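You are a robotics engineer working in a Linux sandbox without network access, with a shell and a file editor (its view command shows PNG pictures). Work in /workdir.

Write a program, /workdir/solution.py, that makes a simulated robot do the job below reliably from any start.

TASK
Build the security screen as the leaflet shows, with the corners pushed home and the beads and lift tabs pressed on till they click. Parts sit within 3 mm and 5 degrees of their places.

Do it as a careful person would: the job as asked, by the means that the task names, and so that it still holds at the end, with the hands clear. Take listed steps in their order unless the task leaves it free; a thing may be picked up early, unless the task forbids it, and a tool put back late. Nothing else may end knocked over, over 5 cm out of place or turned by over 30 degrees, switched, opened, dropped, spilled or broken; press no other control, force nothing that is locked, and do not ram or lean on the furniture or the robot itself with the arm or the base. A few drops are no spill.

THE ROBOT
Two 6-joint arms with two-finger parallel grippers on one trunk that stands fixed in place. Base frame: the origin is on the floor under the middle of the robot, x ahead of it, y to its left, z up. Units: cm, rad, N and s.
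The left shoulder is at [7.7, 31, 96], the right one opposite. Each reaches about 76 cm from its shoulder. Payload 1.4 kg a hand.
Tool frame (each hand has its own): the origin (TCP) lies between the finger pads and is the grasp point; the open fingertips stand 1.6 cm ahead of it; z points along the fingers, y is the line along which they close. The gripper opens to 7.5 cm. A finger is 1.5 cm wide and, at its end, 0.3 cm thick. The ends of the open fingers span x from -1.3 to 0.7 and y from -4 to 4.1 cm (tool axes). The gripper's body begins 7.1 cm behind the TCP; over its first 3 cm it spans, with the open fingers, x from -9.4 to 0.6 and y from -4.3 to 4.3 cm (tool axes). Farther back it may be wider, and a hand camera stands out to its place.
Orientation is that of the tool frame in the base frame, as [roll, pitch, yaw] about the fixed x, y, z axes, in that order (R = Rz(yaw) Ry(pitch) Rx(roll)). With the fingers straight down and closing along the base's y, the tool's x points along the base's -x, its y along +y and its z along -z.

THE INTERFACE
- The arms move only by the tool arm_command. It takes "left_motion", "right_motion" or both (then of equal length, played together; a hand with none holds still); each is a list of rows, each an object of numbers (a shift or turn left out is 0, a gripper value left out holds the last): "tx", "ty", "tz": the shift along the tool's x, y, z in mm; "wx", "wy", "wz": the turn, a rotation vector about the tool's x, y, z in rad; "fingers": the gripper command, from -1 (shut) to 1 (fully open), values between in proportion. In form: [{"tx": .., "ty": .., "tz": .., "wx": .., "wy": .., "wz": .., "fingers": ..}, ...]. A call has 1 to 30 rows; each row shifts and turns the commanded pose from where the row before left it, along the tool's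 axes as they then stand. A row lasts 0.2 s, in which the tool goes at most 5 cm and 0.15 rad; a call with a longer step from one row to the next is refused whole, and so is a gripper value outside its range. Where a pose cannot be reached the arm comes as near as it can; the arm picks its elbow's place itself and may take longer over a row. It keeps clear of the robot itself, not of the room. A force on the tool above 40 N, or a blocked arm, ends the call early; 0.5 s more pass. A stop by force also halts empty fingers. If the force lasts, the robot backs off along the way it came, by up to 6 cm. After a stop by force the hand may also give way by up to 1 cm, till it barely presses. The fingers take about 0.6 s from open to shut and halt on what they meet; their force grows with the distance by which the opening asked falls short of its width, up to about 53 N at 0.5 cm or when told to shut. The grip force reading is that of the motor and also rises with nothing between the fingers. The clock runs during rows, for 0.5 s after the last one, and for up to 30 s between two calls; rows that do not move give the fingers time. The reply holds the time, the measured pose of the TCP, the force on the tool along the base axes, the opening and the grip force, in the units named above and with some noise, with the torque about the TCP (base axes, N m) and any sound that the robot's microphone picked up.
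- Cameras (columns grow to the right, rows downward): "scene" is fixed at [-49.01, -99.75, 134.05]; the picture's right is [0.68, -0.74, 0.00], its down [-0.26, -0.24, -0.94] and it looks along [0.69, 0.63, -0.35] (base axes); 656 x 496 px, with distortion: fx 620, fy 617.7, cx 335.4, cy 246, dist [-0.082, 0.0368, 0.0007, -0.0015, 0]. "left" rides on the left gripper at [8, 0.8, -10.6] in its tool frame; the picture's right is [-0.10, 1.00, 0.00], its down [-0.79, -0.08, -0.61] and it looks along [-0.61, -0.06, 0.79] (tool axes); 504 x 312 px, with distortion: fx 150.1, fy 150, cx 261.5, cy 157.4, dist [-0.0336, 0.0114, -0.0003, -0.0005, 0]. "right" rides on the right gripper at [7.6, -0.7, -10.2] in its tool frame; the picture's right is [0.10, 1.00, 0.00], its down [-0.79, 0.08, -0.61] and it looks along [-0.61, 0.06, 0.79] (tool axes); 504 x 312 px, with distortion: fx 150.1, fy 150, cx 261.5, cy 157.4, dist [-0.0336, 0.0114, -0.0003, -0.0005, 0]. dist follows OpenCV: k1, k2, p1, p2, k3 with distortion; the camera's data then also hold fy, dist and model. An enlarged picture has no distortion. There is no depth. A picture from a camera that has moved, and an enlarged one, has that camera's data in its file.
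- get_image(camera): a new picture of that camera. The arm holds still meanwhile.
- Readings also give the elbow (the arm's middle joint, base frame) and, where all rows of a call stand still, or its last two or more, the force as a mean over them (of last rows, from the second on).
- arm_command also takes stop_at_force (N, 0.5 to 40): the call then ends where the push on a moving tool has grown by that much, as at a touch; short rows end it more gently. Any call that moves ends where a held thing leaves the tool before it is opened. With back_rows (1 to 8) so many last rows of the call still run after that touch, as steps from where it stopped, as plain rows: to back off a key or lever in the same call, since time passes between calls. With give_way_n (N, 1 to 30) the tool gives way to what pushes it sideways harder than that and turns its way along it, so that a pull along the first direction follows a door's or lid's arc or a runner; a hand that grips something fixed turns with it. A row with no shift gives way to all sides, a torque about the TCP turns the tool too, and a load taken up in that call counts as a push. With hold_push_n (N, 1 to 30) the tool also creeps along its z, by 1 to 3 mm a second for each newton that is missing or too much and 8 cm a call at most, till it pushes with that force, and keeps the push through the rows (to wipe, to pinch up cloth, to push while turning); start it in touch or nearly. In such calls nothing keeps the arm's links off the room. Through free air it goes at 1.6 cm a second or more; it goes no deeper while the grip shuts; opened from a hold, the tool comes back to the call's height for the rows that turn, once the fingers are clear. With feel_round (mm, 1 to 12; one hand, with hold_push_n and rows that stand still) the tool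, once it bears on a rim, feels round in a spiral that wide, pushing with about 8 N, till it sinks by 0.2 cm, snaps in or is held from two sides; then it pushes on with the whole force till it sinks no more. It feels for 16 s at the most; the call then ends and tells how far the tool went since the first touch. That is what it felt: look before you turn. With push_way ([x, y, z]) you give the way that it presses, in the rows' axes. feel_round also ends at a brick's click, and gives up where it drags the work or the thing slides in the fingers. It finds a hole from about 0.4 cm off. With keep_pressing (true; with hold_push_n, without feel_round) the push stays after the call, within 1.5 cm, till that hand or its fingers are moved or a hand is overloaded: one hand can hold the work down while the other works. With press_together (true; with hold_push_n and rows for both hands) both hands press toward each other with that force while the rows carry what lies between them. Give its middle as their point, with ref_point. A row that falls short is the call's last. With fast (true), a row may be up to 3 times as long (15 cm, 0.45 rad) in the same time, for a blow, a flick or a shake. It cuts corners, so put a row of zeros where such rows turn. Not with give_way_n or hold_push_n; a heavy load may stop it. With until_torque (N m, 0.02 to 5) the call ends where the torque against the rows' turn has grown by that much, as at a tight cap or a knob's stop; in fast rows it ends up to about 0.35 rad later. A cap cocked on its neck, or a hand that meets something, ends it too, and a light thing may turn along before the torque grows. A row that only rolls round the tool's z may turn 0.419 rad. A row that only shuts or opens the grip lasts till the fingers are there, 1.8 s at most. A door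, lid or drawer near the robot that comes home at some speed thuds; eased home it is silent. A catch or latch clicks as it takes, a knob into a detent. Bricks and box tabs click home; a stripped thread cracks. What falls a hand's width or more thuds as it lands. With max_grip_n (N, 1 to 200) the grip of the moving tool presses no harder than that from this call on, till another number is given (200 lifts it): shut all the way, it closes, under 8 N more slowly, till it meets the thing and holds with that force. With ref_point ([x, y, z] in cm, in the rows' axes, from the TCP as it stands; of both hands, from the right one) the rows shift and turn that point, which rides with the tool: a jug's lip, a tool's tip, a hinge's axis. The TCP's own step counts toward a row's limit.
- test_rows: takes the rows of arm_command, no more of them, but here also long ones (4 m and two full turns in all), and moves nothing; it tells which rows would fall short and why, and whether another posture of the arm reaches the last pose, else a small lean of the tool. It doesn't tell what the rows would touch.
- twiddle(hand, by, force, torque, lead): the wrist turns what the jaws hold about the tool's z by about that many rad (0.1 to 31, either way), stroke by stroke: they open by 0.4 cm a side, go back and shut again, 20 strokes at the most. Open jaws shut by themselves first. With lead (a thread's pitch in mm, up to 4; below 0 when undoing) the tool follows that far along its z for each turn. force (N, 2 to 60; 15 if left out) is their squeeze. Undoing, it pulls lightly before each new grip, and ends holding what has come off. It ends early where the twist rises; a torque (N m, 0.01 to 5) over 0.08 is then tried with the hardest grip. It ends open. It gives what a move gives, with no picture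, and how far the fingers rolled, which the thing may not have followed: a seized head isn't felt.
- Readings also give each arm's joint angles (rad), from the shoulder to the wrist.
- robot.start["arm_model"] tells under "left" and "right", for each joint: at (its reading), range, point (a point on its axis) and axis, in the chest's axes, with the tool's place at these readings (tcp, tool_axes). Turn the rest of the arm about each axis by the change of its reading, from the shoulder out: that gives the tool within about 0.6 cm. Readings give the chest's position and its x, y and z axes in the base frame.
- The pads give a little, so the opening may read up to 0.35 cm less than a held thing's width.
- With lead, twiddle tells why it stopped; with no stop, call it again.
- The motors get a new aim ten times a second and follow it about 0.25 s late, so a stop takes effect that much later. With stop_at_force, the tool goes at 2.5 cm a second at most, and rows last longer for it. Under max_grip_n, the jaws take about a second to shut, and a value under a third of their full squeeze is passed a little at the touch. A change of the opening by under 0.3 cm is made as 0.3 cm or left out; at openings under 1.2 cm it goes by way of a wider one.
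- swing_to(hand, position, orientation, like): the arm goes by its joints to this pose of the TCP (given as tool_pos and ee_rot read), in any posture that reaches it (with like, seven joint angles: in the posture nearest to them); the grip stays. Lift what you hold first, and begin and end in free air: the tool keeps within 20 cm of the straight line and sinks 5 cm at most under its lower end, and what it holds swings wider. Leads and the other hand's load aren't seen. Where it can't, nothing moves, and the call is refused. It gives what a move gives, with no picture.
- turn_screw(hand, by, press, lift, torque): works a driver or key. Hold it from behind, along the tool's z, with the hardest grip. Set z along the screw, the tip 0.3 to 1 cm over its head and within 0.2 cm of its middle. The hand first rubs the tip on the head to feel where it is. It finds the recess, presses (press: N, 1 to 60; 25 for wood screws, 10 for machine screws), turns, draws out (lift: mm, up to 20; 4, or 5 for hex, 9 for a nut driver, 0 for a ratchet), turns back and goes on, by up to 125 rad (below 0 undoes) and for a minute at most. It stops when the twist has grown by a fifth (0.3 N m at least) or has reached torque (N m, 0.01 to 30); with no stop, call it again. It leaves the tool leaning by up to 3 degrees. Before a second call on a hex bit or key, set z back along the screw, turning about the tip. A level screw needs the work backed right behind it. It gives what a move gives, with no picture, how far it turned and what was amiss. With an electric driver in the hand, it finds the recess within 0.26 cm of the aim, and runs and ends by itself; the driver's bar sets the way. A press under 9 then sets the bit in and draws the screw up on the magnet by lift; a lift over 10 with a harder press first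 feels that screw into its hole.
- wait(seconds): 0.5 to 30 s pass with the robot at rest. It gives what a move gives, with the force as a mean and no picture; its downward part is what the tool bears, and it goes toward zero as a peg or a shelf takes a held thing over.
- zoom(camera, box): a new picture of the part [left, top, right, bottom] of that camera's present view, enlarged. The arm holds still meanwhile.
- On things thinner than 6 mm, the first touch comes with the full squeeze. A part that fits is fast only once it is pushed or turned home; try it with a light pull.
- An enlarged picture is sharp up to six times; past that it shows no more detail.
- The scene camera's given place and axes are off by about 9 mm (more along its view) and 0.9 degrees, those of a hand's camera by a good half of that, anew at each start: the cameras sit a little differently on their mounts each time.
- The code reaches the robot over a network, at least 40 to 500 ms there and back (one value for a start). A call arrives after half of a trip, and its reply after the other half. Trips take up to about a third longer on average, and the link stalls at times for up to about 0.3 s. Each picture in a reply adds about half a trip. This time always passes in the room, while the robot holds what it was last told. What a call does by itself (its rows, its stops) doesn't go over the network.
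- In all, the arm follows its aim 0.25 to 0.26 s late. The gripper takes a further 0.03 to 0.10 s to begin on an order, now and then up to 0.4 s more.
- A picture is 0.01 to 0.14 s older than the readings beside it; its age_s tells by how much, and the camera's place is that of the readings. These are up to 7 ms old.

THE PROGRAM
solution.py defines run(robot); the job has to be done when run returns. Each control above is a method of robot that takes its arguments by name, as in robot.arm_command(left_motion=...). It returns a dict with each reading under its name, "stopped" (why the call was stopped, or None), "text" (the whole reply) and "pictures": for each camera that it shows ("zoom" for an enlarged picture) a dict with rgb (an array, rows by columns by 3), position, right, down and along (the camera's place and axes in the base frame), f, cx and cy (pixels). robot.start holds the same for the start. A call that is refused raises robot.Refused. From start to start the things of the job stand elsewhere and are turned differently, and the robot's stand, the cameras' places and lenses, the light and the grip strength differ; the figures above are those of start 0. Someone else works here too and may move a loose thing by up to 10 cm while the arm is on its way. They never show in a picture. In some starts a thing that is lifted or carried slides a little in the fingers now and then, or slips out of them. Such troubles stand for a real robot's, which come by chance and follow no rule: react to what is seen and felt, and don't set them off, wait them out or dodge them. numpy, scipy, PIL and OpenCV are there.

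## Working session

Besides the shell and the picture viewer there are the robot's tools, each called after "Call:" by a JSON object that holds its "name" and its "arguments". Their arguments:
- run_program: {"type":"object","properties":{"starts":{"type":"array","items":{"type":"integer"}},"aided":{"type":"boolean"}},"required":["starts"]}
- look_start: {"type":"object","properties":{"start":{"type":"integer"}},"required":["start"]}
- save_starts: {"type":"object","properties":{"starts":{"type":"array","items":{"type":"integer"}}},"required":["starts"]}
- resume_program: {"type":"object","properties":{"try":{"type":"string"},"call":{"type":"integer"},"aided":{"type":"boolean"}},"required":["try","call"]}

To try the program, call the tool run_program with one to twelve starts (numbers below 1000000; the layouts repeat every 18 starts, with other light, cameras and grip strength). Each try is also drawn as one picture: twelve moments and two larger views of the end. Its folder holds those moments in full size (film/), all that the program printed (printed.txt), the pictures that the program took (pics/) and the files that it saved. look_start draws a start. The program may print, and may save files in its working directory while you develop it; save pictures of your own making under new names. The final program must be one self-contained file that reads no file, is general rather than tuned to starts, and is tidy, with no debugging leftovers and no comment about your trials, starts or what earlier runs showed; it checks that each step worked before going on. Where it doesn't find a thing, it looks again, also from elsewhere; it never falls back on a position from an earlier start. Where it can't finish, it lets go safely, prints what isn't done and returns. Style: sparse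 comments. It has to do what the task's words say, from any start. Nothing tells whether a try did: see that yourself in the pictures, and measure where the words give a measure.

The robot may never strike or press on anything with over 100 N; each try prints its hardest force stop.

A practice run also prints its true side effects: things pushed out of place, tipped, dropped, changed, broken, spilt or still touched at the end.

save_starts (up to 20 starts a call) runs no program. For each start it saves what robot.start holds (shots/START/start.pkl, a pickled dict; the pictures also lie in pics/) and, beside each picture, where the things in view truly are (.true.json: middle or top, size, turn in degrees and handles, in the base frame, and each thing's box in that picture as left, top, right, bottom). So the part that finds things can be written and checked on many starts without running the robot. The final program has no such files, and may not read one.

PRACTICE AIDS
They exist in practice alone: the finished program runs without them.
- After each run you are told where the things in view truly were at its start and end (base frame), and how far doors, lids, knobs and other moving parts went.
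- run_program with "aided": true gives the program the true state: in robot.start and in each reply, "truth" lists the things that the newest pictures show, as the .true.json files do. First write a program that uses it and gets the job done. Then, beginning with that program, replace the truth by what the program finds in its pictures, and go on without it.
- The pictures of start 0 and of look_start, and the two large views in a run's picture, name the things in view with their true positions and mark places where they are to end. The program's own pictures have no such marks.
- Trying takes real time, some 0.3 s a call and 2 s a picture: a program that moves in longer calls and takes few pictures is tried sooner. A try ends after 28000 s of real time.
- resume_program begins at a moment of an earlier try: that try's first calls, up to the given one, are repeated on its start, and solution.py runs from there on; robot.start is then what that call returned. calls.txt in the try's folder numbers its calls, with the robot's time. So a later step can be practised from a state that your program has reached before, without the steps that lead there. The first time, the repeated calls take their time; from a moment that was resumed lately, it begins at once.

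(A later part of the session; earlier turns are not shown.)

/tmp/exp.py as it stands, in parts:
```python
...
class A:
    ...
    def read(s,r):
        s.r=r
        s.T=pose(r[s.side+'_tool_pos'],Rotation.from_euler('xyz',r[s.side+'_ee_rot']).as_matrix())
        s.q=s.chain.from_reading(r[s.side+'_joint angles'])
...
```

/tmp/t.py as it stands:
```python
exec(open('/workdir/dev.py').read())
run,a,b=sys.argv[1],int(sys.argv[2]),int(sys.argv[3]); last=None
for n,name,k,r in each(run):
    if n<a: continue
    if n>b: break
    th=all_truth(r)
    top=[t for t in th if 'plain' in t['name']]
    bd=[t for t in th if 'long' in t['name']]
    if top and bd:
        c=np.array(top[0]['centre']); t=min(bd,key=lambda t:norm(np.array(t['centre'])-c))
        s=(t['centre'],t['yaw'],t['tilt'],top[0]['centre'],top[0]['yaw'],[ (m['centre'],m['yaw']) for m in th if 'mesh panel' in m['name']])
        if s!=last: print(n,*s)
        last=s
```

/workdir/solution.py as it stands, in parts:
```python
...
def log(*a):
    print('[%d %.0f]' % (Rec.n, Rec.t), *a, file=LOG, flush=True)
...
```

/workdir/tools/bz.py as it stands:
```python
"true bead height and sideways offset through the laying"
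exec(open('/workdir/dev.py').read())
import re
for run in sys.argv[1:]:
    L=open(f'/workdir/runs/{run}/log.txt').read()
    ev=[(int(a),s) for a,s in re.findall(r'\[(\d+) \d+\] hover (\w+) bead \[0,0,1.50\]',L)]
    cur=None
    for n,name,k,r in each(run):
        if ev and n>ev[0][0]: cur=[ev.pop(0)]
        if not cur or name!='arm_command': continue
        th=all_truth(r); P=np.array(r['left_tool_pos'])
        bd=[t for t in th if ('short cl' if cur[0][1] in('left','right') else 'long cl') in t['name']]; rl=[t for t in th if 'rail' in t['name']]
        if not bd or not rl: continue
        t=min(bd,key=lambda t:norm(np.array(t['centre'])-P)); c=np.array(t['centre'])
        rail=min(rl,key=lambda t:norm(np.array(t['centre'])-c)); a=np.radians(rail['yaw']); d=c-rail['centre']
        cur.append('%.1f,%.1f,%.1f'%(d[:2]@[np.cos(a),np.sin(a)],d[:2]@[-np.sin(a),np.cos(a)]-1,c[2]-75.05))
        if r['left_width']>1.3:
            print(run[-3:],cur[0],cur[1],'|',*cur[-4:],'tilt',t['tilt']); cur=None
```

Call:
{"name": "run_program", "arguments": {"starts": [138,139,140,141,142,143,144,145,146,147,148,149], "aided": true}}

```text
start 138: the program ran to its end; ended at 2093 s after 2016 calls; force stops 0; side effects: none; picture: runs/039_start138/film.png
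truly, at the start (base frame, cm): studded bottom rail middle [42.3, 3.9, 74.9], turned 90.0 degrees; plain top rail middle [54.6, 23.2, 74.7], turned 50.0 degrees; security mesh panel middle [40.6, -34.3, 82.9], turned 15.0 degrees; short screen rail middle [37.6, 24.2, 74.7], turned -104.0 degrees; short screen rail middle [61.8, 39.0, 74.7], turned -17.0 degrees; screen corner stake middle [28.6, 12.0, 74.7], turned 108.0 degrees; screen corner stake middle [28.6, 40.1, 74.7], turned 96.0 degrees; screen corner stake middle [34.4, 55.4, 74.7], turned -130.0 degrees; screen corner stake middle [44.1, 42.7, 74.7], turned 113.0 degrees; short clamping bead middle [43.7, -12.2, 74.6], turned -2.0 degrees; short clamping bead middle [59.8, 6.4, 74.6], turned -153.0 degrees; long clamping bead middle [53.7, -19.0, 74.6], turned -168.0 degrees; long clamping bead middle [47.8, -24.7, 74.6], turned 1.0 degrees; lift tab middle [32.1, -18.2, 74.8], turned 161.0 degrees; lift tab middle [32.9, -8.0, 74.8], turned -143.0 degrees; slotted mesh stand middle [40.7, -34.5, 75.6], turned -75.0 degrees
truly, at the end (base frame, cm): studded bottom rail middle [31.8, 34.4, 74.9], turned -82.0 degrees; plain top rail middle [49.4, 36.7, 74.7], turned 97.0 degrees; security mesh panel middle [40.7, 35.4, 74.4], turned 98.0 degrees; short screen rail middle [42.3, 23.2, 74.7], turned 8.0 degrees; short screen rail middle [39.0, 47.9, 74.7], turned -172.0 degrees; screen corner stake middle [49.8, 25.3, 74.7], turned 98.0 degrees; screen corner stake middle [46.9, 47.8, 74.7], turned -173.0 degrees; screen corner stake middle [31.4, 45.7, 74.7], turned -82.0 degrees; screen corner stake middle [34.4, 23.2, 74.7], turned 8.0 degrees; short clamping bead middle [42.1, 24.2, 75.1], turned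 8.0 degrees; short clamping bead middle [39.2, 46.9, 75.1], turned -172.0 degrees; long clamping bead middle [32.8, 34.5, 75.1], turned 98.0 degrees; long clamping bead middle [48.4, 36.6, 75.1], turned 97.0 degrees; lift tab middle [32.0, 28.4, 76.4], turned 98.0 degrees; lift tab middle [30.4, 40.3, 76.4], turned -83.0 degrees; slotted mesh stand middle [40.6, -34.3, 75.6], turned -75.0 degrees
Taking stock, since the top does not go on.
The screen is built.

start 139: the program ran to its end; ended at 2212 s after 1719 calls; force stops 0; side effects: none; picture: runs/039_start139/film.png
truly, at the start (base frame, cm): studded bottom rail middle [39.1, -3.2, 74.9], turned -142.0 degrees; plain top rail middle [38.3, 32.7, 74.7], turned -86.0 degrees; security mesh panel middle [40.9, -34.9, 82.9], turned 10.0 degrees; short screen rail middle [57.2, 14.4, 74.7], turned -165.0 degrees; short screen rail middle [61.6, 30.8, 74.7], turned 91.0 degrees; screen corner stake middle [27.6, 21.3, 74.7], turned 112.0 degrees; screen corner stake middle [49.2, 29.4, 74.7], turned 67.0 degrees; screen corner stake middle [46.9, 51.9, 74.7], turned -153.0 degrees; screen corner stake middle [37.0, 58.2, 74.7], turned 111.0 degrees; short clamping bead middle [60.0, -1.1, 74.6], turned 97.0 degrees; short clamping bead middle [25.8, -6.8, 74.6], turned -94.0 degrees; long clamping bead middle [52.4, -19.7, 74.6], turned 16.0 degrees; long clamping bead middle [54.7, -27.5, 74.6], turned 8.0 degrees; lift tab middle [38.1, -15.5, 74.8], turned 130.0 degrees; lift tab middle [54.1, 0.3, 74.8], turned -162.0 degrees; slotted mesh stand middle [40.9, -35.1, 75.6], turned -80.0 degrees
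truly, at the end (base frame, cm): studded bottom rail middle [31.1, 35.9, 74.9], turned -84.0 degrees; plain top rail middle [48.8, 37.8, 74.7], turned 96.0 degrees; security mesh panel middle [40.0, 37.0, 74.4], turned 96.0 degrees; short screen rail middle [41.3, 24.4, 74.7], turned 6.0 degrees; short screen rail middle [38.7, 49.1, 74.7], turned -174.0 degrees; screen corner stake middle [48.9, 26.4, 74.7], turned 96.0 degrees; screen corner stake middle [33.4, 24.7, 74.7], turned 6.0 degrees; screen corner stake middle [31.0, 47.2, 74.7], turned -85.0 degrees; screen corner stake middle [46.6, 48.9, 74.7], turned -174.0 degrees; short clamping bead middle [38.8, 48.2, 75.0], turned -174.0 degrees; short clamping bead middle [41.2, 25.4, 75.0], turned 6.0 degrees; long clamping bead middle [32.1, 36.0, 75.1], turned 96.0 degrees; long clamping bead middle [47.8, 37.7, 75.1], turned -84.0 degrees; lift tab middle [31.1, 29.8, 76.4], turned 96.0 degrees; lift tab middle [29.8, 41.8, 76.4], turned -84.0 degrees; slotted mesh stand middle [40.9, -35.0, 75.6], turned -81.0 degrees
Taking stock, since the corner is not where it was.
Taking stock, since the short rail could not be gripped where it lay.
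The screen is built.

start 140: the program ran to its end; ended at 1461 s after 1544 calls; force stops 0; side effects: none; picture: runs/039_start140/film.png
truly, at the start (base frame, cm): studded bottom rail middle [44.4, 0.7, 74.9], turned -88.0 degrees; plain top rail middle [62.5, 22.0, 74.7], turned 0.0 degrees; security mesh panel middle [55.2, -37.9, 82.9], turned 8.0 degrees; short screen rail middle [48.0, 35.6, 74.7], turned 2.0 degrees; short screen rail middle [73.0, 36.3, 74.7], turned 42.0 degrees; screen corner stake middle [61.4, 7.4, 74.7], turned 138.0 degrees; screen corner stake middle [43.2, 20.0, 74.7], turned 135.0 degrees; screen corner stake middle [43.1, 42.2, 74.7], turned 93.0 degrees; screen corner stake middle [35.3, 33.1, 74.7], turned -25.0 degrees; short clamping bead middle [40.0, -17.3, 74.6], turned 162.0 degrees; short clamping bead middle [61.0, -15.8, 74.6], turned 19.0 degrees; long clamping bead middle [52.7, -31.3, 74.6], turned -4.0 degrees; long clamping bead middle [63.5, -6.9, 74.6], turned -179.0 degrees; lift tab middle [53.6, 7.3, 74.8], turned -82.0 degrees; lift tab middle [32.8, -32.1, 74.8], turned -131.0 degrees; slotted mesh stand middle [55.2, -38.1, 75.6], turned -82.0 degrees
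truly, at the end (base frame, cm): studded bottom rail middle [31.9, 31.1, 74.9], turned -89.0 degrees; plain top rail middle [49.7, 31.4, 74.7], turned 91.0 degrees; security mesh panel middle [40.9, 31.4, 74.4], turned 91.0 degrees; short screen rail middle [40.6, 43.7, 74.7], turned -179.0 degrees; short screen rail middle [41.0, 18.8, 74.7], turned 1.0 degrees; screen corner stake middle [48.8, 20.1, 74.7], turned 91.0 degrees; screen corner stake middle [33.1, 19.7, 74.7], turned 1.0 degrees; screen corner stake middle [32.8, 42.4, 74.7], turned -89.0 degrees; screen corner stake middle [48.5, 42.7, 74.7], turned -179.0 degrees; short clamping bead middle [40.9, 19.8, 75.1], turned -178.0 degrees; short clamping bead middle [40.7, 42.7, 75.1], turned 1.0 degrees; long clamping bead middle [32.9, 31.1, 75.1], turned -89.0 degrees; long clamping bead middle [48.7, 31.4, 75.1], turned -89.0 degrees; lift tab middle [31.2, 37.1, 76.4], turned 91.0 degrees; lift tab middle [31.4, 25.1, 76.4], turned 91.0 degrees
The screen is built.

start 141: the program ran to its end; ended at 1894 s after 1613 calls; force stops 0; side effects: none; picture: runs/039_start141/film.png
truly, at the start (base frame, cm): studded bottom rail middle [57.3, 15.5, 74.9], turned -168.0 degrees; plain top rail middle [60.5, -12.2, 74.7], turned 117.0 degrees; security mesh panel middle [56.1, -45.5, 82.9], turned 9.0 degrees; short screen rail middle [34.6, 16.9, 74.7], turned -12.0 degrees; short screen rail middle [66.3, 28.6, 74.7], turned -37.0 degrees; screen corner stake middle [41.4, 37.3, 74.7], turned -59.0 degrees; screen corner stake middle [29.4, 0.6, 74.7], turned 174.0 degrees; screen corner stake middle [29.6, 25.5, 74.7], turned -121.0 degrees; screen corner stake middle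 [55.4, 47.0, 74.7], turned -32.0 degrees; short clamping bead middle [44.9, -2.6, 74.6], turned -100.0 degrees; short clamping bead middle [48.5, -27.5, 74.6], turned -8.0 degrees; long clamping bead middle [50.3, -31.9, 74.6], turned 1.0 degrees; long clamping bead middle [48.6, -37.3, 74.6], turned -8.0 degrees; lift tab middle [31.9, -18.5, 74.8], turned -110.0 degrees; lift tab middle [36.6, -46.9, 74.8], turned -72.0 degrees
truly, at the end (base frame, cm): studded bottom rail middle [31.4, 26.1, 74.9], turned -89.0 degrees; plain top rail middle [49.3, 26.5, 74.7], turned 91.0 degrees; security mesh panel middle [40.4, 26.4, 74.4], turned 91.0 degrees; short screen rail middle [40.6, 13.9, 74.7], turned 1.0 degrees; short screen rail middle [40.1, 38.7, 74.7], turned -179.0 degrees; screen corner stake middle [32.3, 37.5, 74.7], turned -89.0 degrees; screen corner stake middle [32.7, 14.9, 74.7], turned 2.0 degrees; screen corner stake middle [48.4, 15.1, 74.7], turned 91.0 degrees; screen corner stake middle [48.0, 37.7, 74.7], turned -179.0 degrees; short clamping bead middle [40.2, 37.7, 75.1], turned 1.0 degrees; short clamping bead middle [40.6, 14.9, 75.0], turned -179.0 degrees; long clamping bead middle [32.4, 26.2, 75.1], turned -89.0 degrees; long clamping bead middle [48.3, 26.4, 75.1], turned 91.0 degrees; lift tab middle [30.7, 32.1, 76.4], turned 91.0 degrees; lift tab middle [30.9, 20.1, 76.4], turned 91.0 degrees
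Taking stock, since the corner is not where it was.
The screen is built.

start 142: the program ran to its end; ended at 1736 s after 1678 calls; force stops 0; side effects: none; picture: runs/039_start142/film.png
truly, at the start (base frame, cm): studded bottom rail middle [62.8, -4.2, 74.9], turned -82.0 degrees; plain top rail middle [50.9, 21.2, 74.7], turned -4.0 degrees; security mesh panel middle [54.0, -39.0, 82.9], turned -11.0 degrees; short screen rail middle [64.1, 31.1, 74.7], turned -2.0 degrees; short screen rail middle [70.1, 41.9, 74.7], turned -47.0 degrees; screen corner stake middle [50.7, 3.3, 74.7], turned 9.0 degrees; screen corner stake middle [33.3, 26.0, 74.7], turned -96.0 degrees; screen corner stake middle [54.5, 40.0, 74.7], turned -175.0 degrees; screen corner stake middle [45.5, 33.4, 74.7], turned 84.0 degrees; short clamping bead middle [40.5, -10.5, 74.6], turned -129.0 degrees; short clamping bead middle [59.9, -47.1, 74.6], turned 1.0 degrees; long clamping bead middle [54.5, -27.5, 74.6], turned -1.0 degrees; long clamping bead middle [52.8, -31.9, 74.6], turned -2.0 degrees; lift tab middle [47.9, -22.7, 74.8], turned 38.0 degrees; lift tab middle [32.9, -29.6, 74.8], turned 86.0 degrees; slotted mesh stand middle [54.0, -39.2, 75.6], turned -101.0 degrees
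truly, at the end (base frame, cm): studded bottom rail middle [32.2, 31.3, 74.9], turned -90.0 degrees; plain top rail middle [50.0, 31.4, 74.7], turned 90.0 degrees; security mesh panel middle [41.0, 31.4, 74.4], turned 90.0 degrees; short screen rail middle [41.1, 43.7, 74.7], turned -180.0 degrees; short screen rail middle [41.0, 19.0, 74.7], turned 0.0 degrees; screen corner stake middle [48.9, 20.1, 74.7], turned 89.0 degrees; screen corner stake middle [48.9, 42.7, 74.7], turned -180.0 degrees; screen corner stake middle [33.2, 20.0, 74.7], turned 0.0 degrees; screen corner stake middle [33.3, 42.6, 74.7], turned -90.0 degrees; short clamping bead middle [41.1, 42.7, 75.1], turned -180.0 degrees; short clamping bead middle [41.0, 20.0, 75.1], turned 180.0 degrees; long clamping bead middle [33.2, 31.3, 75.1], turned -90.0 degrees; long clamping bead middle [49.0, 31.4, 75.1], turned 90.0 degrees; lift tab middle [31.6, 37.4, 76.4], turned -90.0 degrees; lift tab middle [31.5, 25.4, 76.4], turned 91.0 degrees
Taking stock, since the studded rail could not be gripped where it lay.
Taking stock, since the short rail could not be gripped where it lay.
Taking stock, since the short rail could not be gripped where it lay.
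Taking stock, since the short rail could not be gripped where it lay.
The screen is built.

start 143: the program ran to its end; ended at 2826 s after 1996 calls; force stops 0; side effects: none; picture: runs/039_start143/film.png
truly, at the start (base frame, cm): studded bottom rail middle [27.3, -7.1, 74.9], turned 92.0 degrees; plain top rail middle [35.2, 45.2, 74.7], turned 123.0 degrees; security mesh panel middle [44.1, -47.4, 82.9], turned -6.0 degrees; short screen rail middle [64.0, 35.9, 74.7], turned -10.0 degrees; short screen rail middle [50.4, 12.0, 74.7], turned 107.0 degrees; screen corner stake middle [23.0, 15.4, 74.7], turned 122.0 degrees; screen corner stake middle [29.3, 26.3, 74.7], turned 19.0 degrees; screen corner stake middle [41.3, 10.8, 74.7], turned 128.0 degrees; screen corner stake middle [50.5, 26.0, 74.7], turned -153.0 degrees; short clamping bead middle [48.6, -12.5, 74.6], turned -70.0 degrees; short clamping bead middle [37.3, -27.3, 74.6], turned -31.0 degrees; long clamping bead middle [42.9, -39.4, 74.6], turned 8.0 degrees; long clamping bead middle [24.4, -34.9, 74.6], turned 86.0 degrees; lift tab middle [35.5, -2.4, 74.8], turned 10.0 degrees; lift tab middle [35.0, -19.0, 74.8], turned 77.0 degrees; leaflet middle [68.2, -6.4, 87.3], turned -86.0 degrees
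truly, at the end (base frame, cm): studded bottom rail middle [30.2, 26.6, 74.9], turned -90.0 degrees; plain top rail middle [48.1, 26.7, 74.7], turned 90.0 degrees; security mesh panel middle [39.2, 26.8, 74.4], turned 90.0 degrees; short screen rail middle [39.2, 14.3, 74.7], turned 0.0 degrees; short screen rail middle [39.1, 39.1, 74.7], turned -180.0 degrees; screen corner stake middle [47.0, 15.4, 74.7], turned 90.0 degrees; screen corner stake middle [47.0, 38.0, 74.7], turned -180.0 degrees; screen corner stake middle [31.3, 15.3, 74.7], turned 1.0 degrees; screen corner stake middle [31.3, 37.9, 74.7], turned -90.0 degrees; short clamping bead middle [39.1, 38.1, 75.1], turned 0.0 degrees; short clamping bead middle [39.2, 15.3, 75.1], turned 0.0 degrees; long clamping bead middle [31.2, 26.6, 75.1], turned 90.0 degrees; long clamping bead middle [47.1, 26.7, 75.1], turned 90.0 degrees; lift tab middle [29.6, 32.6, 76.4], turned -90.0 degrees; lift tab middle [29.6, 20.6, 76.4], turned 92.0 degrees; slotted mesh stand middle [44.1, -47.4, 75.6], turned -97.0 degrees
The screen is built.

start 144: the program ran to its end; ended at 1735 s after 1595 calls; force stops 0; side effects: none; picture: runs/039_start144/film.png
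truly, at the start (base frame, cm): studded bottom rail middle [43.1, -3.0, 74.9], turned -90.0 degrees; plain top rail middle [53.7, 8.9, 74.7], turned 91.0 degrees; security mesh panel middle [59.6, -38.8, 82.9], turned -17.0 degrees; short screen rail middle [69.7, 14.1, 74.7], turned -81.0 degrees; short screen rail middle [55.4, 44.1, 74.7], turned -68.0 degrees; screen corner stake middle [44.3, 14.5, 74.7], turned 142.0 degrees; screen corner stake middle [31.9, 27.1, 74.7], turned 50.0 degrees; screen corner stake middle [43.5, 41.0, 74.7], turned 157.0 degrees; screen corner stake middle [42.1, 24.3, 74.7], turned -104.0 degrees; short clamping bead middle [62.4, -2.4, 74.6], turned 60.0 degrees; short clamping bead middle [46.5, -20.5, 74.6], turned -13.0 degrees; long clamping bead middle [38.7, -36.0, 74.6], turned -86.0 degrees; long clamping bead middle [56.6, -50.5, 74.6], turned 21.0 degrees; lift tab middle [50.0, -14.1, 74.8], turned 25.0 degrees; lift tab middle [56.1, -29.1, 74.8], turned 51.0 degrees; slotted mesh stand middle [59.6, -39.0, 75.6], turned -107.0 degrees
truly, at the end (base frame, cm): studded bottom rail middle [32.5, 26.3, 74.9], turned -91.0 degrees; plain top rail middle [50.4, 26.2, 74.7], turned 90.0 degrees; security mesh panel middle [41.4, 26.4, 74.4], turned 89.0 degrees; short screen rail middle [41.3, 13.8, 74.7], turned 0.0 degrees; short screen rail middle [41.6, 38.7, 74.7], turned 179.0 degrees; screen corner stake middle [33.5, 15.0, 74.7], turned 0.0 degrees; screen corner stake middle [49.2, 14.9, 74.7], turned 89.0 degrees; screen corner stake middle [33.7, 37.7, 74.7], turned -91.0 degrees; screen corner stake middle [49.4, 37.6, 74.7], turned 180.0 degrees; short clamping bead middle [41.6, 37.7, 75.1], turned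 -1.0 degrees; short clamping bead middle [41.4, 14.8, 75.1], turned 0.0 degrees; long clamping bead middle [33.5, 26.3, 75.1], turned -91.0 degrees; long clamping bead middle [49.4, 26.2, 75.1], turned -91.0 degrees; lift tab middle [31.9, 32.3, 76.4], turned -91.0 degrees; lift tab middle [31.8, 20.3, 76.4], turned 90.0 degrees
Taking stock, since the short rail could not be gripped where it lay.
Taking stock, since the short rail could not be gripped where it lay.
The screen is built.

start 145: the program ran to its end; ended at 2848 s after 2072 calls; force stops 0; side effects: none; picture: runs/039_start145/film.png
truly, at the start (base frame, cm): studded bottom rail middle [46.0, 5.9, 74.9], turned -83.0 degrees; plain top rail middle [62.2, 21.9, 74.7], turned 55.0 degrees; security mesh panel middle [49.6, -32.4, 82.9], turned 1.0 degrees; short screen rail middle [61.1, 37.7, 74.7], turned 12.0 degrees; short screen rail middle [52.9, 49.5, 74.7], turned 33.0 degrees; screen corner stake middle [46.8, 28.0, 74.7], turned -35.0 degrees; screen corner stake middle [33.0, 23.2, 74.7], turned 20.0 degrees; screen corner stake middle [46.0, 37.5, 74.7], turned -87.0 degrees; screen corner stake middle [37.8, 40.1, 74.7], turned -89.0 degrees; short clamping bead middle [52.9, -9.7, 74.6], turned 85.0 degrees; short clamping bead middle [66.5, -8.1, 74.6], turned 116.0 degrees; long clamping bead middle [63.9, -22.9, 74.6], turned -177.0 degrees; long clamping bead middle [44.7, -46.8, 74.6], turned 11.0 degrees; lift tab middle [33.7, 2.1, 74.8], turned -152.0 degrees; lift tab middle [43.2, -21.2, 74.8], turned -179.0 degrees; slotted mesh stand middle [49.6, -32.7, 75.6], turned -89.0 degrees
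truly, at the end (base frame, cm): studded bottom rail middle [32.1, 35.6, 74.9], turned -84.0 degrees; plain top rail middle [49.9, 37.6, 74.7], turned 97.0 degrees; security mesh panel middle [41.1, 36.6, 74.4], turned 97.0 degrees; short screen rail middle [42.4, 24.3, 74.7], turned 6.0 degrees; short screen rail middle [39.6, 48.9, 74.7], turned -173.0 degrees; screen corner stake middle [34.4, 24.5, 74.7], turned 7.0 degrees; screen corner stake middle [50.1, 26.3, 74.7], turned 97.0 degrees; screen corner stake middle [31.9, 47.0, 74.7], turned -84.0 degrees; screen corner stake middle [47.5, 48.7, 74.7], turned -173.0 degrees; short clamping bead middle [39.7, 48.0, 75.1], turned 6.0 degrees; short clamping bead middle [42.3, 25.3, 75.1], turned -174.0 degrees; long clamping bead middle [33.0, 35.7, 75.1], turned -84.0 degrees; long clamping bead middle [48.9, 37.5, 75.1], turned -84.0 degrees; lift tab middle [30.8, 41.5, 76.4], turned -85.0 degrees; lift tab middle [32.1, 29.6, 76.4], turned 97.0 degrees
Taking stock, since the short bead could not be gripped where it lay.
Taking stock, since the top bead lay on its side.
The screen is built.

start 146: the program ran to its end; ended at 1844 s after 1625 calls; force stops 0; side effects: none; picture: runs/039_start146/film.png
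truly, at the start (base frame, cm): studded bottom rail middle [40.6, 3.9, 74.9], turned -93.0 degrees; plain top rail middle [46.5, 14.6, 74.7], turned -87.0 degrees; security mesh panel middle [42.9, -38.7, 82.9], turned -1.0 degrees; short screen rail middle [63.3, 25.3, 74.7], turned 153.0 degrees; short screen rail middle [56.8, 8.2, 74.7], turned -75.0 degrees; screen corner stake middle [27.6, 2.0, 74.7], turned 25.0 degrees; screen corner stake middle [38.2, 28.9, 74.7], turned -174.0 degrees; screen corner stake middle [67.8, 35.7, 74.7], turned 166.0 degrees; screen corner stake middle [53.7, 44.3, 74.7], turned -127.0 degrees; short clamping bead middle [54.8, -2.6, 74.6], turned 176.0 degrees; short clamping bead middle [51.4, -21.0, 74.6], turned 9.0 degrees; long clamping bead middle [56.9, -32.4, 74.6], turned -2.0 degrees; long clamping bead middle [39.1, -12.2, 74.6], turned 170.0 degrees; lift tab middle [30.1, -18.6, 74.8], turned 44.0 degrees; lift tab middle [53.0, -13.5, 74.8], turned -47.0 degrees; slotted mesh stand middle [42.9, -39.0, 75.6], turned -91.0 degrees
truly, at the end (base frame, cm): studded bottom rail middle [29.8, 31.2, 74.9], turned -91.0 degrees; plain top rail middle [47.8, 30.9, 74.7], turned 89.0 degrees; security mesh panel middle [38.8, 31.0, 74.4], turned 89.0 degrees; short screen rail middle [39.1, 43.5, 74.7], turned 179.0 degrees; short screen rail middle [38.6, 18.6, 74.7], turned -1.0 degrees; screen corner stake middle [30.8, 19.8, 74.7], turned 0.0 degrees; screen corner stake middle [46.9, 42.3, 74.7], turned 180.0 degrees; screen corner stake middle [46.5, 19.6, 74.7], turned 89.0 degrees; screen corner stake middle [31.1, 42.5, 74.7], turned -91.0 degrees; short clamping bead middle [39.1, 42.5, 75.1], turned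 179.0 degrees; short clamping bead middle [38.6, 19.6, 75.1], turned -1.0 degrees; long clamping bead middle [30.8, 31.2, 75.1], turned 89.0 degrees; long clamping bead middle [46.8, 30.9, 75.1], turned -91.0 degrees; lift tab middle [29.1, 25.2, 76.4], turned 90.0 degrees; lift tab middle [29.3, 37.2, 76.4], turned -91.0 degrees; slotted mesh stand middle [42.9, -38.7, 75.6], turned -92.0 degrees
The screen is built.

start 147: the program ran to its end; ended at 2333 s after 1618 calls; force stops 0; side effects: none; picture: runs/039_start147/film.png
truly, at the start (base frame, cm): studded bottom rail middle [52.6, 13.8, 74.9], turned -152.0 degrees; plain top rail middle [28.6, 5.3, 74.7], turned -81.0 degrees; security mesh panel middle [52.2, -36.4, 82.9], turned 3.0 degrees; short screen rail middle [39.2, 32.3, 74.7], turned -129.0 degrees; short screen rail middle [44.2, 57.1, 74.7], turned -3.0 degrees; screen corner stake middle [44.7, 45.6, 74.7], turned -115.0 degrees; screen corner stake middle [59.3, 25.8, 74.7], turned -123.0 degrees; screen corner stake middle [35.8, 48.7, 74.7], turned -28.0 degrees; screen corner stake middle [68.8, 32.0, 74.7], turned 56.0 degrees; short clamping bead middle [57.0, -1.7, 74.6], turned 143.0 degrees; short clamping bead middle [54.8, -15.9, 74.6], turned -177.0 degrees; long clamping bead middle [47.5, -12.0, 74.6], turned 176.0 degrees; long clamping bead middle [42.3, -23.9, 74.6], turned 17.0 degrees; lift tab middle [24.9, -16.3, 74.8], turned -128.0 degrees; lift tab middle [40.7, -5.1, 74.8], turned -14.0 degrees
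truly, at the end (base frame, cm): studded bottom rail middle [31.5, 36.0, 74.9], turned -84.0 degrees; plain top rail middle [49.2, 38.0, 74.7], turned 96.0 degrees; security mesh panel middle [40.3, 36.9, 74.4], turned 96.0 degrees; short screen rail middle [41.6, 24.6, 74.7], turned 6.0 degrees; short screen rail middle [39.0, 49.4, 74.7], turned -174.0 degrees; screen corner stake middle [31.4, 47.5, 74.7], turned -83.0 degrees; screen corner stake middle [33.7, 24.9, 74.7], turned 6.0 degrees; screen corner stake middle [46.9, 49.2, 74.7], turned -173.0 degrees; screen corner stake middle [49.3, 26.6, 74.7], turned 96.0 degrees; short clamping bead middle [39.1, 48.5, 75.1], turned -173.0 degrees; short clamping bead middle [41.5, 25.6, 75.1], turned -174.0 degrees; long clamping bead middle [32.5, 36.1, 75.1], turned -84.0 degrees; long clamping bead middle [48.2, 37.9, 75.1], turned -84.0 degrees; lift tab middle [31.5, 30.0, 76.4], turned 97.0 degrees; lift tab middle [30.3, 41.9, 76.4], turned -85.0 degrees
The screen is built.

start 148: the program ran to its end; ended at 1812 s after 1772 calls; force stops 0; side effects: none; picture: runs/039_start148/film.png
truly, at the start (base frame, cm): studded bottom rail middle [57.4, 5.3, 74.9], turned -80.0 degrees; plain top rail middle [42.3, 12.0, 74.7], turned 95.0 degrees; security mesh panel middle [45.6, -35.8, 82.9], turned -9.0 degrees; short screen rail middle [32.7, 13.4, 74.7], turned -120.0 degrees; short screen rail middle [65.2, 26.5, 74.7], turned -15.0 degrees; screen corner stake middle [28.3, 29.3, 74.7], turned -77.0 degrees; screen corner stake middle [63.7, 38.2, 74.7], turned -67.0 degrees; screen corner stake middle [40.3, 40.8, 74.7], turned -11.0 degrees; screen corner stake middle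 [48.5, 53.7, 74.7], turned 74.0 degrees; short clamping bead middle [57.0, -17.7, 74.6], turned -4.0 degrees; short clamping bead middle [33.7, -13.2, 74.6], turned 27.0 degrees; long clamping bead middle [42.9, -27.2, 74.6], turned -5.0 degrees; long clamping bead middle [26.6, -36.9, 74.6], turned 89.0 degrees; lift tab middle [30.5, -35.6, 74.8], turned 92.0 degrees; lift tab middle [45.1, -5.9, 74.8], turned -119.0 degrees; slotted mesh stand middle [45.6, -36.0, 75.6], turned -99.0 degrees
truly, at the end (base frame, cm): studded bottom rail middle [30.2, 29.5, 74.9], turned -88.0 degrees; plain top rail middle [48.0, 30.1, 74.7], turned 92.0 degrees; security mesh panel middle [39.2, 29.7, 74.4], turned 92.0 degrees; short screen rail middle [39.5, 17.4, 74.7], turned 2.0 degrees; short screen rail middle [38.8, 42.1, 74.7], turned -178.0 degrees; screen corner stake middle [47.3, 18.7, 74.7], turned 92.0 degrees; screen corner stake middle [46.6, 41.3, 74.7], turned -178.0 degrees; screen corner stake middle [31.0, 40.8, 74.7], turned -88.0 degrees; screen corner stake middle [31.7, 18.2, 74.7], turned 2.0 degrees; short clamping bead middle [39.4, 18.4, 75.0], turned -178.0 degrees; short clamping bead middle [38.8, 41.2, 75.1], turned -178.0 degrees; long clamping bead middle [31.2, 29.5, 75.1], turned -89.0 degrees; long clamping bead middle [47.1, 30.0, 75.0], turned -88.0 degrees; lift tab middle [29.8, 23.4, 76.4], turned 92.0 degrees; lift tab middle [29.5, 35.4, 76.4], turned -88.0 degrees; slotted mesh stand middle [45.6, -35.9, 75.6], turned -100.0 degrees
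Taking stock, since the top rail is not where it was.
The screen is built.

start 149: the program ran to its end; ended at 1591 s after 1624 calls; force stops 0; side effects: none; picture: runs/039_start149/film.png
truly, at the start (base frame, cm): studded bottom rail middle [49.3, 20.8, 74.9], turned -149.0 degrees; plain top rail middle [43.3, 35.1, 74.7], turned 1.0 degrees; security mesh panel middle [39.3, -30.1, 82.9], turned 13.0 degrees; short screen rail middle [55.9, 46.4, 74.7], turned 32.0 degrees; short screen rail middle [29.2, 23.3, 74.7], turned 93.0 degrees; screen corner stake middle [27.0, 42.1, 74.7], turned 157.0 degrees; screen corner stake middle [50.3, 62.3, 74.7], turned -31.0 degrees; screen corner stake middle [32.4, 58.7, 74.7], turned -128.0 degrees; screen corner stake middle [37.6, 46.7, 74.7], turned -137.0 degrees; short clamping bead middle [47.6, 3.3, 74.6], turned 132.0 degrees; short clamping bead middle [26.0, -6.4, 74.6], turned -92.0 degrees; long clamping bead middle [63.3, -15.8, 74.6], turned 3.0 degrees; long clamping bead middle [39.9, -13.0, 74.6], turned 19.0 degrees; lift tab middle [32.8, -4.8, 74.8], turned -115.0 degrees; lift tab middle [28.2, 7.4, 74.8], turned 110.0 degrees; slotted mesh stand middle [39.4, -30.3, 75.6], turned -77.0 degrees
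truly, at the end (base frame, cm): studded bottom rail middle [32.1, 41.5, 74.9], turned -79.0 degrees; plain top rail middle [49.5, 45.1, 74.7], turned 101.0 degrees; security mesh panel middle [40.8, 43.4, 74.4], turned 101.0 degrees; short screen rail middle [43.2, 31.1, 74.7], turned 11.0 degrees; screen corner stake middle [50.7, 33.7, 74.7], turned 101.0 degrees; screen corner stake middle [35.4, 30.7, 74.7], turned 11.0 degrees; screen corner stake middle [30.9, 52.9, 74.7], turned -78.0 degrees; screen corner stake middle [46.2, 55.9, 74.7], turned -169.0 degrees; short clamping bead middle [38.5, 54.5, 75.1], turned -169.0 degrees; short clamping bead middle [43.0, 32.1, 75.1], turned 11.0 degrees; long clamping bead middle [33.1, 41.7, 75.1], turned -79.0 degrees; long clamping bead middle [48.5, 44.9, 75.1], turned -79.0 degrees; lift tab middle [32.7, 35.5, 76.4], turned -79.0 degrees; lift tab middle [30.3, 47.3, 76.4], turned 101.0 degrees; slotted mesh stand middle [39.3, -30.2, 75.6], turned -77.0 degrees
The screen is built.
```

```bash
cd /workdir; python3 tools/bz.py $(cd runs; ls -d 039_*) > /tmp/bz.txt; awk '{print $1,$3,$(NF-3),"->",$(NF-2),$NF}' /tmp/bz.txt | tr -d "')" | paste - - - - | cut -c1-220; grep -E 'FAILED|take_out|roll_over' runs/039_start1{38,45}/log.txt | cut -c1-140; grep "^145" /tmp/bz.txt | tail -3
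```

```text
138 left -0.3,0.2,0.7 -> -0.2,0.1,0.2 0	138 right 0.3,0.1,0.5 -> 0.2,0.1,0.2 0	138 bottom 0.0,-0.1,0.5 -> -0.1,0.0,0.2 0	138 top -0.3,-0.1,0.7 -> -0.3,-0.1,0.7 3
138 top -0.2,0.0,0.9 -> 0.0,0.0,0.2 0	139 left -0.2,0.0,0.5 -> -0.1,0.0,0.2 0	139 right 0.1,-0.0,0.8 -> 0.0,0.0,0.2 0	139 bottom 0.1,-0.0,0.8 -> 0.0,0.1,0.2 0
139 top -0.1,0.0,0.8 -> 0.0,0.0,0.2 0	140 left -0.2,-0.1,0.7 -> 0.0,-0.0,0.2 0	140 right 0.1,0.1,0.8 -> 0.0,-0.0,0.2 0	140 bottom -0.1,0.0,0.7 -> 0.0,-0.0,0.2 0
140 top 0.1,-0.0,0.8 -> 0.0,-0.0,0.2 0	141 left -0.2,0.0,0.7 -> 0.0,-0.0,0.2 0	141 right 0.1,-0.0,0.7 -> 0.0,-0.0,0.2 0	141 bottom -0.1,-0.1,0.5 -> 0.0,-0.0,0.2 0
141 top -0.1,0.1,0.5 -> -0.1,0.0,0.2 0	142 left -0.1,0.0,0.7 -> -0.0,0.0,0.2 0	142 right 0.2,0.0,0.7 -> 0.2,0.1,0.2 0	142 bottom 0.0,0.0,0.7 -> 0.0,0.0,0.2 0
142 top -0.2,0.0,0.8 -> -0.2,0.0,0.2 0	143 left -0.4,-0.1,0.7 -> -0.3,0.0,-0.0 0	143 right 0.1,0.2,0.7 -> 0.1,0.7,-0.0 0	143 bottom 0.0,-0.1,0.7 -> 0.0,-0.0,0.2 0
143 top 0.1,0.0,1.0 -> -0.0,0.1,0.2 0	144 left -0.2,0.0,0.7 -> -0.0,-0.0,0.2 0	144 right 0.1,0.0,0.7 -> 0.1,0.0,0.2 0	144 bottom -0.2,-0.0,0.7 -> -0.2,-0.0,0.2 0
144 top 0.2,0.0,0.8 -> 0.2,0.0,0.2 0	145 left -0.3,0.0,0.5 -> -0.3,0.0,0.2 0	145 right 0.2,-0.0,0.7 -> 0.0,0.0,0.2 0	145 bottom 0.0,0.0,0.7 -> -0.1,0.0,0.2 0
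145 top -0.2,0.0,0.8 -> 0.9,0.4,-0.0 0	145 top 0.0,0.0,0.5 -> 0.0,0.0,0.2 0	146 left -0.1,0.1,0.5 -> -0.0,-0.1,0.2 0	146 right 0.2,0.0,0.7 -> -0.0,-0.0,0.2 0
146 bottom -0.1,-0.0,0.7 -> -0.0,-0.0,0.2 0	146 top -0.1,-0.0,0.8 -> -0.0,-0.0,0.2 0	147 left -0.2,0.0,0.7 -> 0.0,0.0,0.2 0	147 right 0.2,0.1,0.7 -> 0.0,0.0,0.2 0
147 bottom -0.0,-0.1,0.8 -> 0.0,0.0,0.2 0	147 top -0.2,-0.1,0.9 -> 0.0,0.0,0.2 0	148 left -0.2,0.1,0.7 -> -0.1,0.1,0.2 0	148 right 0.1,0.2,0.9 -> -0.1,-0.1,0.2 0
148 bottom -0.2,0.0,0.8 -> -0.1,0.0,0.2 0	148 top 0.2,-0.0,1.2 -> 0.0,-0.0,0.2 0	149 left -0.3,0.1,0.5 -> -0.3,0.1,0.2 0	149 right 0.2,0.2,0.8 -> -0.0,0.0,0.2 0
149 bottom 0.1,-0.0,0.7 -> 0.0,0.0,0.2 0	149 top -0.0,0.0,1.0 -> -0.0,0.0,0.2 0		
runs/039_start138/log.txt:[713 747] FAILED 10 the top does not go on
runs/039_start138/log.txt:[1625 1676] take_out top bead False
runs/039_start145/log.txt:[1052 1407] FAILED 16 the short bead could not be gripped where it lay
runs/039_start145/log.txt:[1554 2066] take_out top bead False
runs/039_start145/log.txt:[1697 2283] roll_over <black bead [49.4 37.4]>
runs/039_start145/log.txt:[1794 2437] FAILED 18 the top bead lay on its side
145 (1289, 'bottom') -0.0,-0.2,1.4 | 0.1,0.2,0.8 0.1,0.2,0.8 0.0,0.0,0.7 -0.1,0.0,0.2 tilt 0
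145 (1373, 'top') 0.1,0.1,1.5 | -0.3,0.0,0.8 -0.2,-0.1,0.8 -0.2,0.0,0.8 0.9,0.4,-0.0 tilt 0
145 (1907, 'top') 0.1,-0.0,1.5 | -0.1,0.0,0.8 -0.1,0.0,0.8 0.0,0.0,0.5 0.0,0.0,0.2 tilt 0
```

```bash
cd /workdir; grep -E "^143|^138.*top" /tmp/bz.txt; python3 /tmp/t.py 039_start145 1373 1560 | cut -d'[' -f1-3 | head -24; tools/lg 039_start145 1373 1400 'settle|press|touch' 130 | head -14; tools/lg 039_start143 1 9999 'STEP 1[5-7]|push_in' 100
```

```text
138 (1597, 'top') 0.0,-0.2,1.5 | -0.3,-0.1,0.8 -0.3,-0.1,0.8 -0.3,-0.1,0.7 -0.3,-0.1,0.7 tilt 3
138 (1748, 'top') -0.1,-0.1,1.9 | -0.3,0.3,1.2 -0.3,0.0,1.0 -0.2,0.0,0.9 0.0,0.0,0.2 tilt 0
143 (1109, 'left') 0.1,0.1,1.4 | -0.2,0.2,0.8 -0.4,0.0,0.5 -0.4,-0.1,0.7 -0.3,0.0,-0.0 tilt 0
143 (1305, 'right') -0.2,0.1,1.4 | 0.0,0.3,0.7 0.1,0.2,0.7 0.1,0.2,0.7 0.1,0.7,-0.0 tilt 0
143 (1504, 'bottom') 0.0,-0.0,1.4 | -0.1,0.1,0.7 -0.1,-0.1,0.5 0.0,-0.1,0.7 0.0,-0.0,0.2 tilt 0
143 (1562, 'top') 0.2,0.1,1.8 | 0.3,0.3,1.0 0.1,0.0,1.0 0.1,0.0,1.0 -0.0,0.1,0.2 tilt 0
1373 [48.8, 37.9, 76.9] 97.0 0 [49.8, 38.0, 74.7] 97.0 
1374 [48.7, 38.0, 76.5] 96.0 0 [49.8, 38.0, 74.7] 97.0 
1375 [48.9, 37.9, 76.5] 96.0 0 [49.8, 38.0, 74.7] 97.0 
1379 [48.6, 37.4, 76.7] 96.0 2 [49.8, 38.0, 74.7] 97.0 
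1380 [48.6, 37.5, 75.9] 96.0 3 [49.8, 38.0, 74.7] 97.0 
1381 [48.8, 37.6, 75.8] 96.0 2 [49.8, 38.0, 74.7] 97.0 
1382 [48.9, 37.7, 75.8] 96.0 2 [49.8, 38.0, 74.7] 96.0 
1383 [48.9, 37.7, 75.8] 96.0 3 [49.9, 38.0, 74.7] 96.0 
1384 [48.5, 38.5, 75.0] 95.0 0 [50.0, 37.8, 74.7] 97.0 
1416 [48.5, 38.4, 75.0] 95.0 0 [50.0, 37.8, 74.7] 97.0 
1450 [48.9, 38.5, 75.1] 96.0 0 [49.9, 37.8, 74.7] 96.0 
1485 [48.8, 38.5, 75.1] 96.0 0 [49.9, 37.8, 74.7] 96.0 
1497 [48.7, 38.4, 75.1] 97.0 0 [49.8, 37.7, 74.7] 97.0 
1502 [48.7, 38.4, 75.0] 97.0 0 [49.8, 37.7, 74.7] 97.0 
[1375 1839] settle [0.06 -0.11 -0.07 0.05 -0.15 -0.11] push [-0.11 0.03 0.03]
[1379 1843] settle [-0.03 0. 0.09 0.04 -0.17 -0.1 ] push [-0.1 -0.05 1.01]
[1380 1844] settle [-0.02 0.04 0.06 -0.14 -0.02 -0.07] push [0.08 -0.06 -1.18]
[1383 1848] settle [-0.01 0.01 0.04 -0.11 0.21 0.1 ] push [0.56 -0.04 -1.26]
[1385 1851] touch left [48.83 37.81 75.75]
[1392 1860] settle [0.02 0.05 0.09 0.1 0.04 0.22] push [-0.02 0.12 -0.37]
[1393 1861] press 3.0 off [-0.15 0.18 -0.09 0.16 0.59 0.24] push [0.22 -0.04 -2.65] w 0.38
[1394 1862] press 8.0 off [-0.13 0.04 -0.1 0.21 0.67 0.07] push [0.38 0. -6.98] w 0.38
[1395 1864] press 12.0 off [-0.1 0.06 -0.05 0.3 0.45 0.07] push [0.48 -0.1 -10.69] w 0.41
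[1396 1865] press 16.0 off [-0.08 0.13 0.01 0.22 0.19 0.13] push [0.42 -0.24 -14.51] w 0.41
[1397 1866] press 20.0 off [-0.06 0.07 0.06 0.22 0.29 0.08] push [0.48 -0.2 -18.21] w 0.38
[1398 1867] press 24.0 off [-0.03 -0.08 0.09 0.18 0.21 -0.15] push [0.58 -0.11 -21.77] w 0.38
[1399 1868] press 28.0 off [-0.17 0. 0.05 0.09 0.48 -0.03] push [0.68 -0.14 -25.34] w 0.38
[1400 1871] press 0.5 off [-0.37 -0.2 -0.04 -0.25 1. -0.18] push [0.25 0.24 -0.28] w 0.38
[643 919] push_in top rail
[745 1041] push_in left rail
[951 1355] push_in right rail
[1011 1428] push_in top rail
[1074 1502] === STEP 15 fit_bead ('left bead',) cpu 92
[1178 1647] push_in left rail
[1266 1775] === STEP 16 fit_bead ('right bead',) cpu 101
[1374 1924] push_in right rail
[1441 2018] === STEP 17 fit_bead ('bottom bead',) cpu 114
[1834 2600] push_in bottom rail
[1925 2713] push_in right rail
```

```bash
cd /workdir; python3 - <<'E'
import re,glob,collections
for pre in ('029','030','031','038','039'):
    c=collections.Counter(); odd=[]
    for f in sorted(glob.glob(f'runs/{pre}_*/log.txt')):
        L=open(f).read()
        for m in re.finditer(r'=== STEP \d+ fit_bead \(\'(\w+).*?(?==== STEP|\Z)',L,re.S):
            t=m[0]
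            if 'hover' not in t: continue
            t2=t[t.index('hover'):]
            k='out' if 'take_out' in t2 else 'push' if 'push_in' in t2 else 'ok' if t2.count('touch left')==1 else 'multi' if 'touch left' in t2 else 'none'
            c[k]+=1
            if k!='ok': odd.append(f.split('start')[1].split('/')[0]+m[1][0]+':'+k)
    print(pre,dict(c),*odd)
E
grep -h "0.3, 0.3, 1.6" runs/0{29,30,31}_start*/solution.py | sort | uniq -c
```

```text
029 {'out': 11, 'ok': 25} 57l:out 58l:out 61r:out 61t:out 62l:out 63l:out 65l:out 65r:out 66l:out 66r:out 66t:out
030 {'ok': 38, 'out': 5} 67r:out 67b:out 69r:out 69t:out 72b:out
031 {'ok': 34, 'out': 3, 'push': 3} 90b:out 90b:out 91t:out 93l:push 94b:push 94t:push
038 {'ok': 12, 'out': 1} 130t:out
039 {'push': 3, 'ok': 44, 'out': 2} 138l:push 138t:out 143l:push 143r:push 145t:out
     12         for x, y, z, within in ((0.3, 0.3, 1.6, 0.2), (0.25, 0.3, 0.7, 0.15), (-0.1, -0.06, 0.65, 0.08)):
     12         for x, y, z, within in ((0.3, 0.3, 1.6, 0.2), (0.25, 0.3, 0.85, 0.15), (home, -0.06, 0.78, 0.08)):
```

```bash
cd /workdir && ls && cat build.sh && wc -l src/*.py old/final_037.py && diff <(cat src/*.py) old/final_037.py
```

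```text
ba.py
build.sh
dev.py
dims.py
ed.py
exp
exp_base.py
fingfit.py
harness.py
kinfit.py
mock.py
montage.py
old
ov
pics
plot.py
res.sh
runs
shots
solution.py
src
start0
stiff.py
sv.py
sv_err.pkl
tools
v
#!/bin/bash
# usage: build.sh [extra files...]   (no args: the final program)
cd /workdir && cat src/*.py "$@" > solution.py
    81 src/a_math.py
    75 src/b_kin.py
   133 src/c_shapes.py
   182 src/d_edges.py
   224 src/e_hand.py
   251 src/f_world.py
   200 src/g_plan.py
    61 src/h_grips.py
   324 src/i_handle.py
   218 src/j_find.py
   336 src/k_build.py
   276 src/l_mesh.py
   229 src/m_trim.py
    89 src/n_job.py
  2679 old/final_037.py
  5358 total
592c592
<                 raise Failed("the %s arm %s" % (self.side, (reply["stopped"] or "fell short").split(";")[0]))
---
>                 raise Failed("the %s arm was stopped" % self.side)
640,641c640,641
<         It may stay too far by as much as the onward vectors."""
<         point, aim = pose(at), T
---
>         From having gone too far in the onward directions it doesn't come back."""
>         point = pose(at)
643,644c643,644
<             past = between(aim, self.T)[:3]
<             T = shifted(aim, sum(unit(way) * np.clip(past @ unit(way) - 0.03, 0, norm(way)) for way in onward))
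---
>             for way in onward:
>                 T = shifted(T, way * max(0, between(T, self.T)[:3] @ way - 0.03))
2456c2456
<         for x, y, z, within in ((0.3, 0.3, 1.6, 0.2), (0.25, 0.3, 0.77, 0.15), (home, -0.06, 0.7, 0.08)):
---
>         for x, y, z, within in ((0.3, 0.3, 1.6, 0.2), (0.25, 0.3, 0.85, 0.15), (home, -0.06, 0.78, 0.08)):
2460c2460
<             hand.settle(T, within, 6, onward=[-high * along, -0.08 * inward] * (y < 0))
---
>             hand.settle(T, within, 6, onward=[-high * along, -inward] * (y < 0))
```

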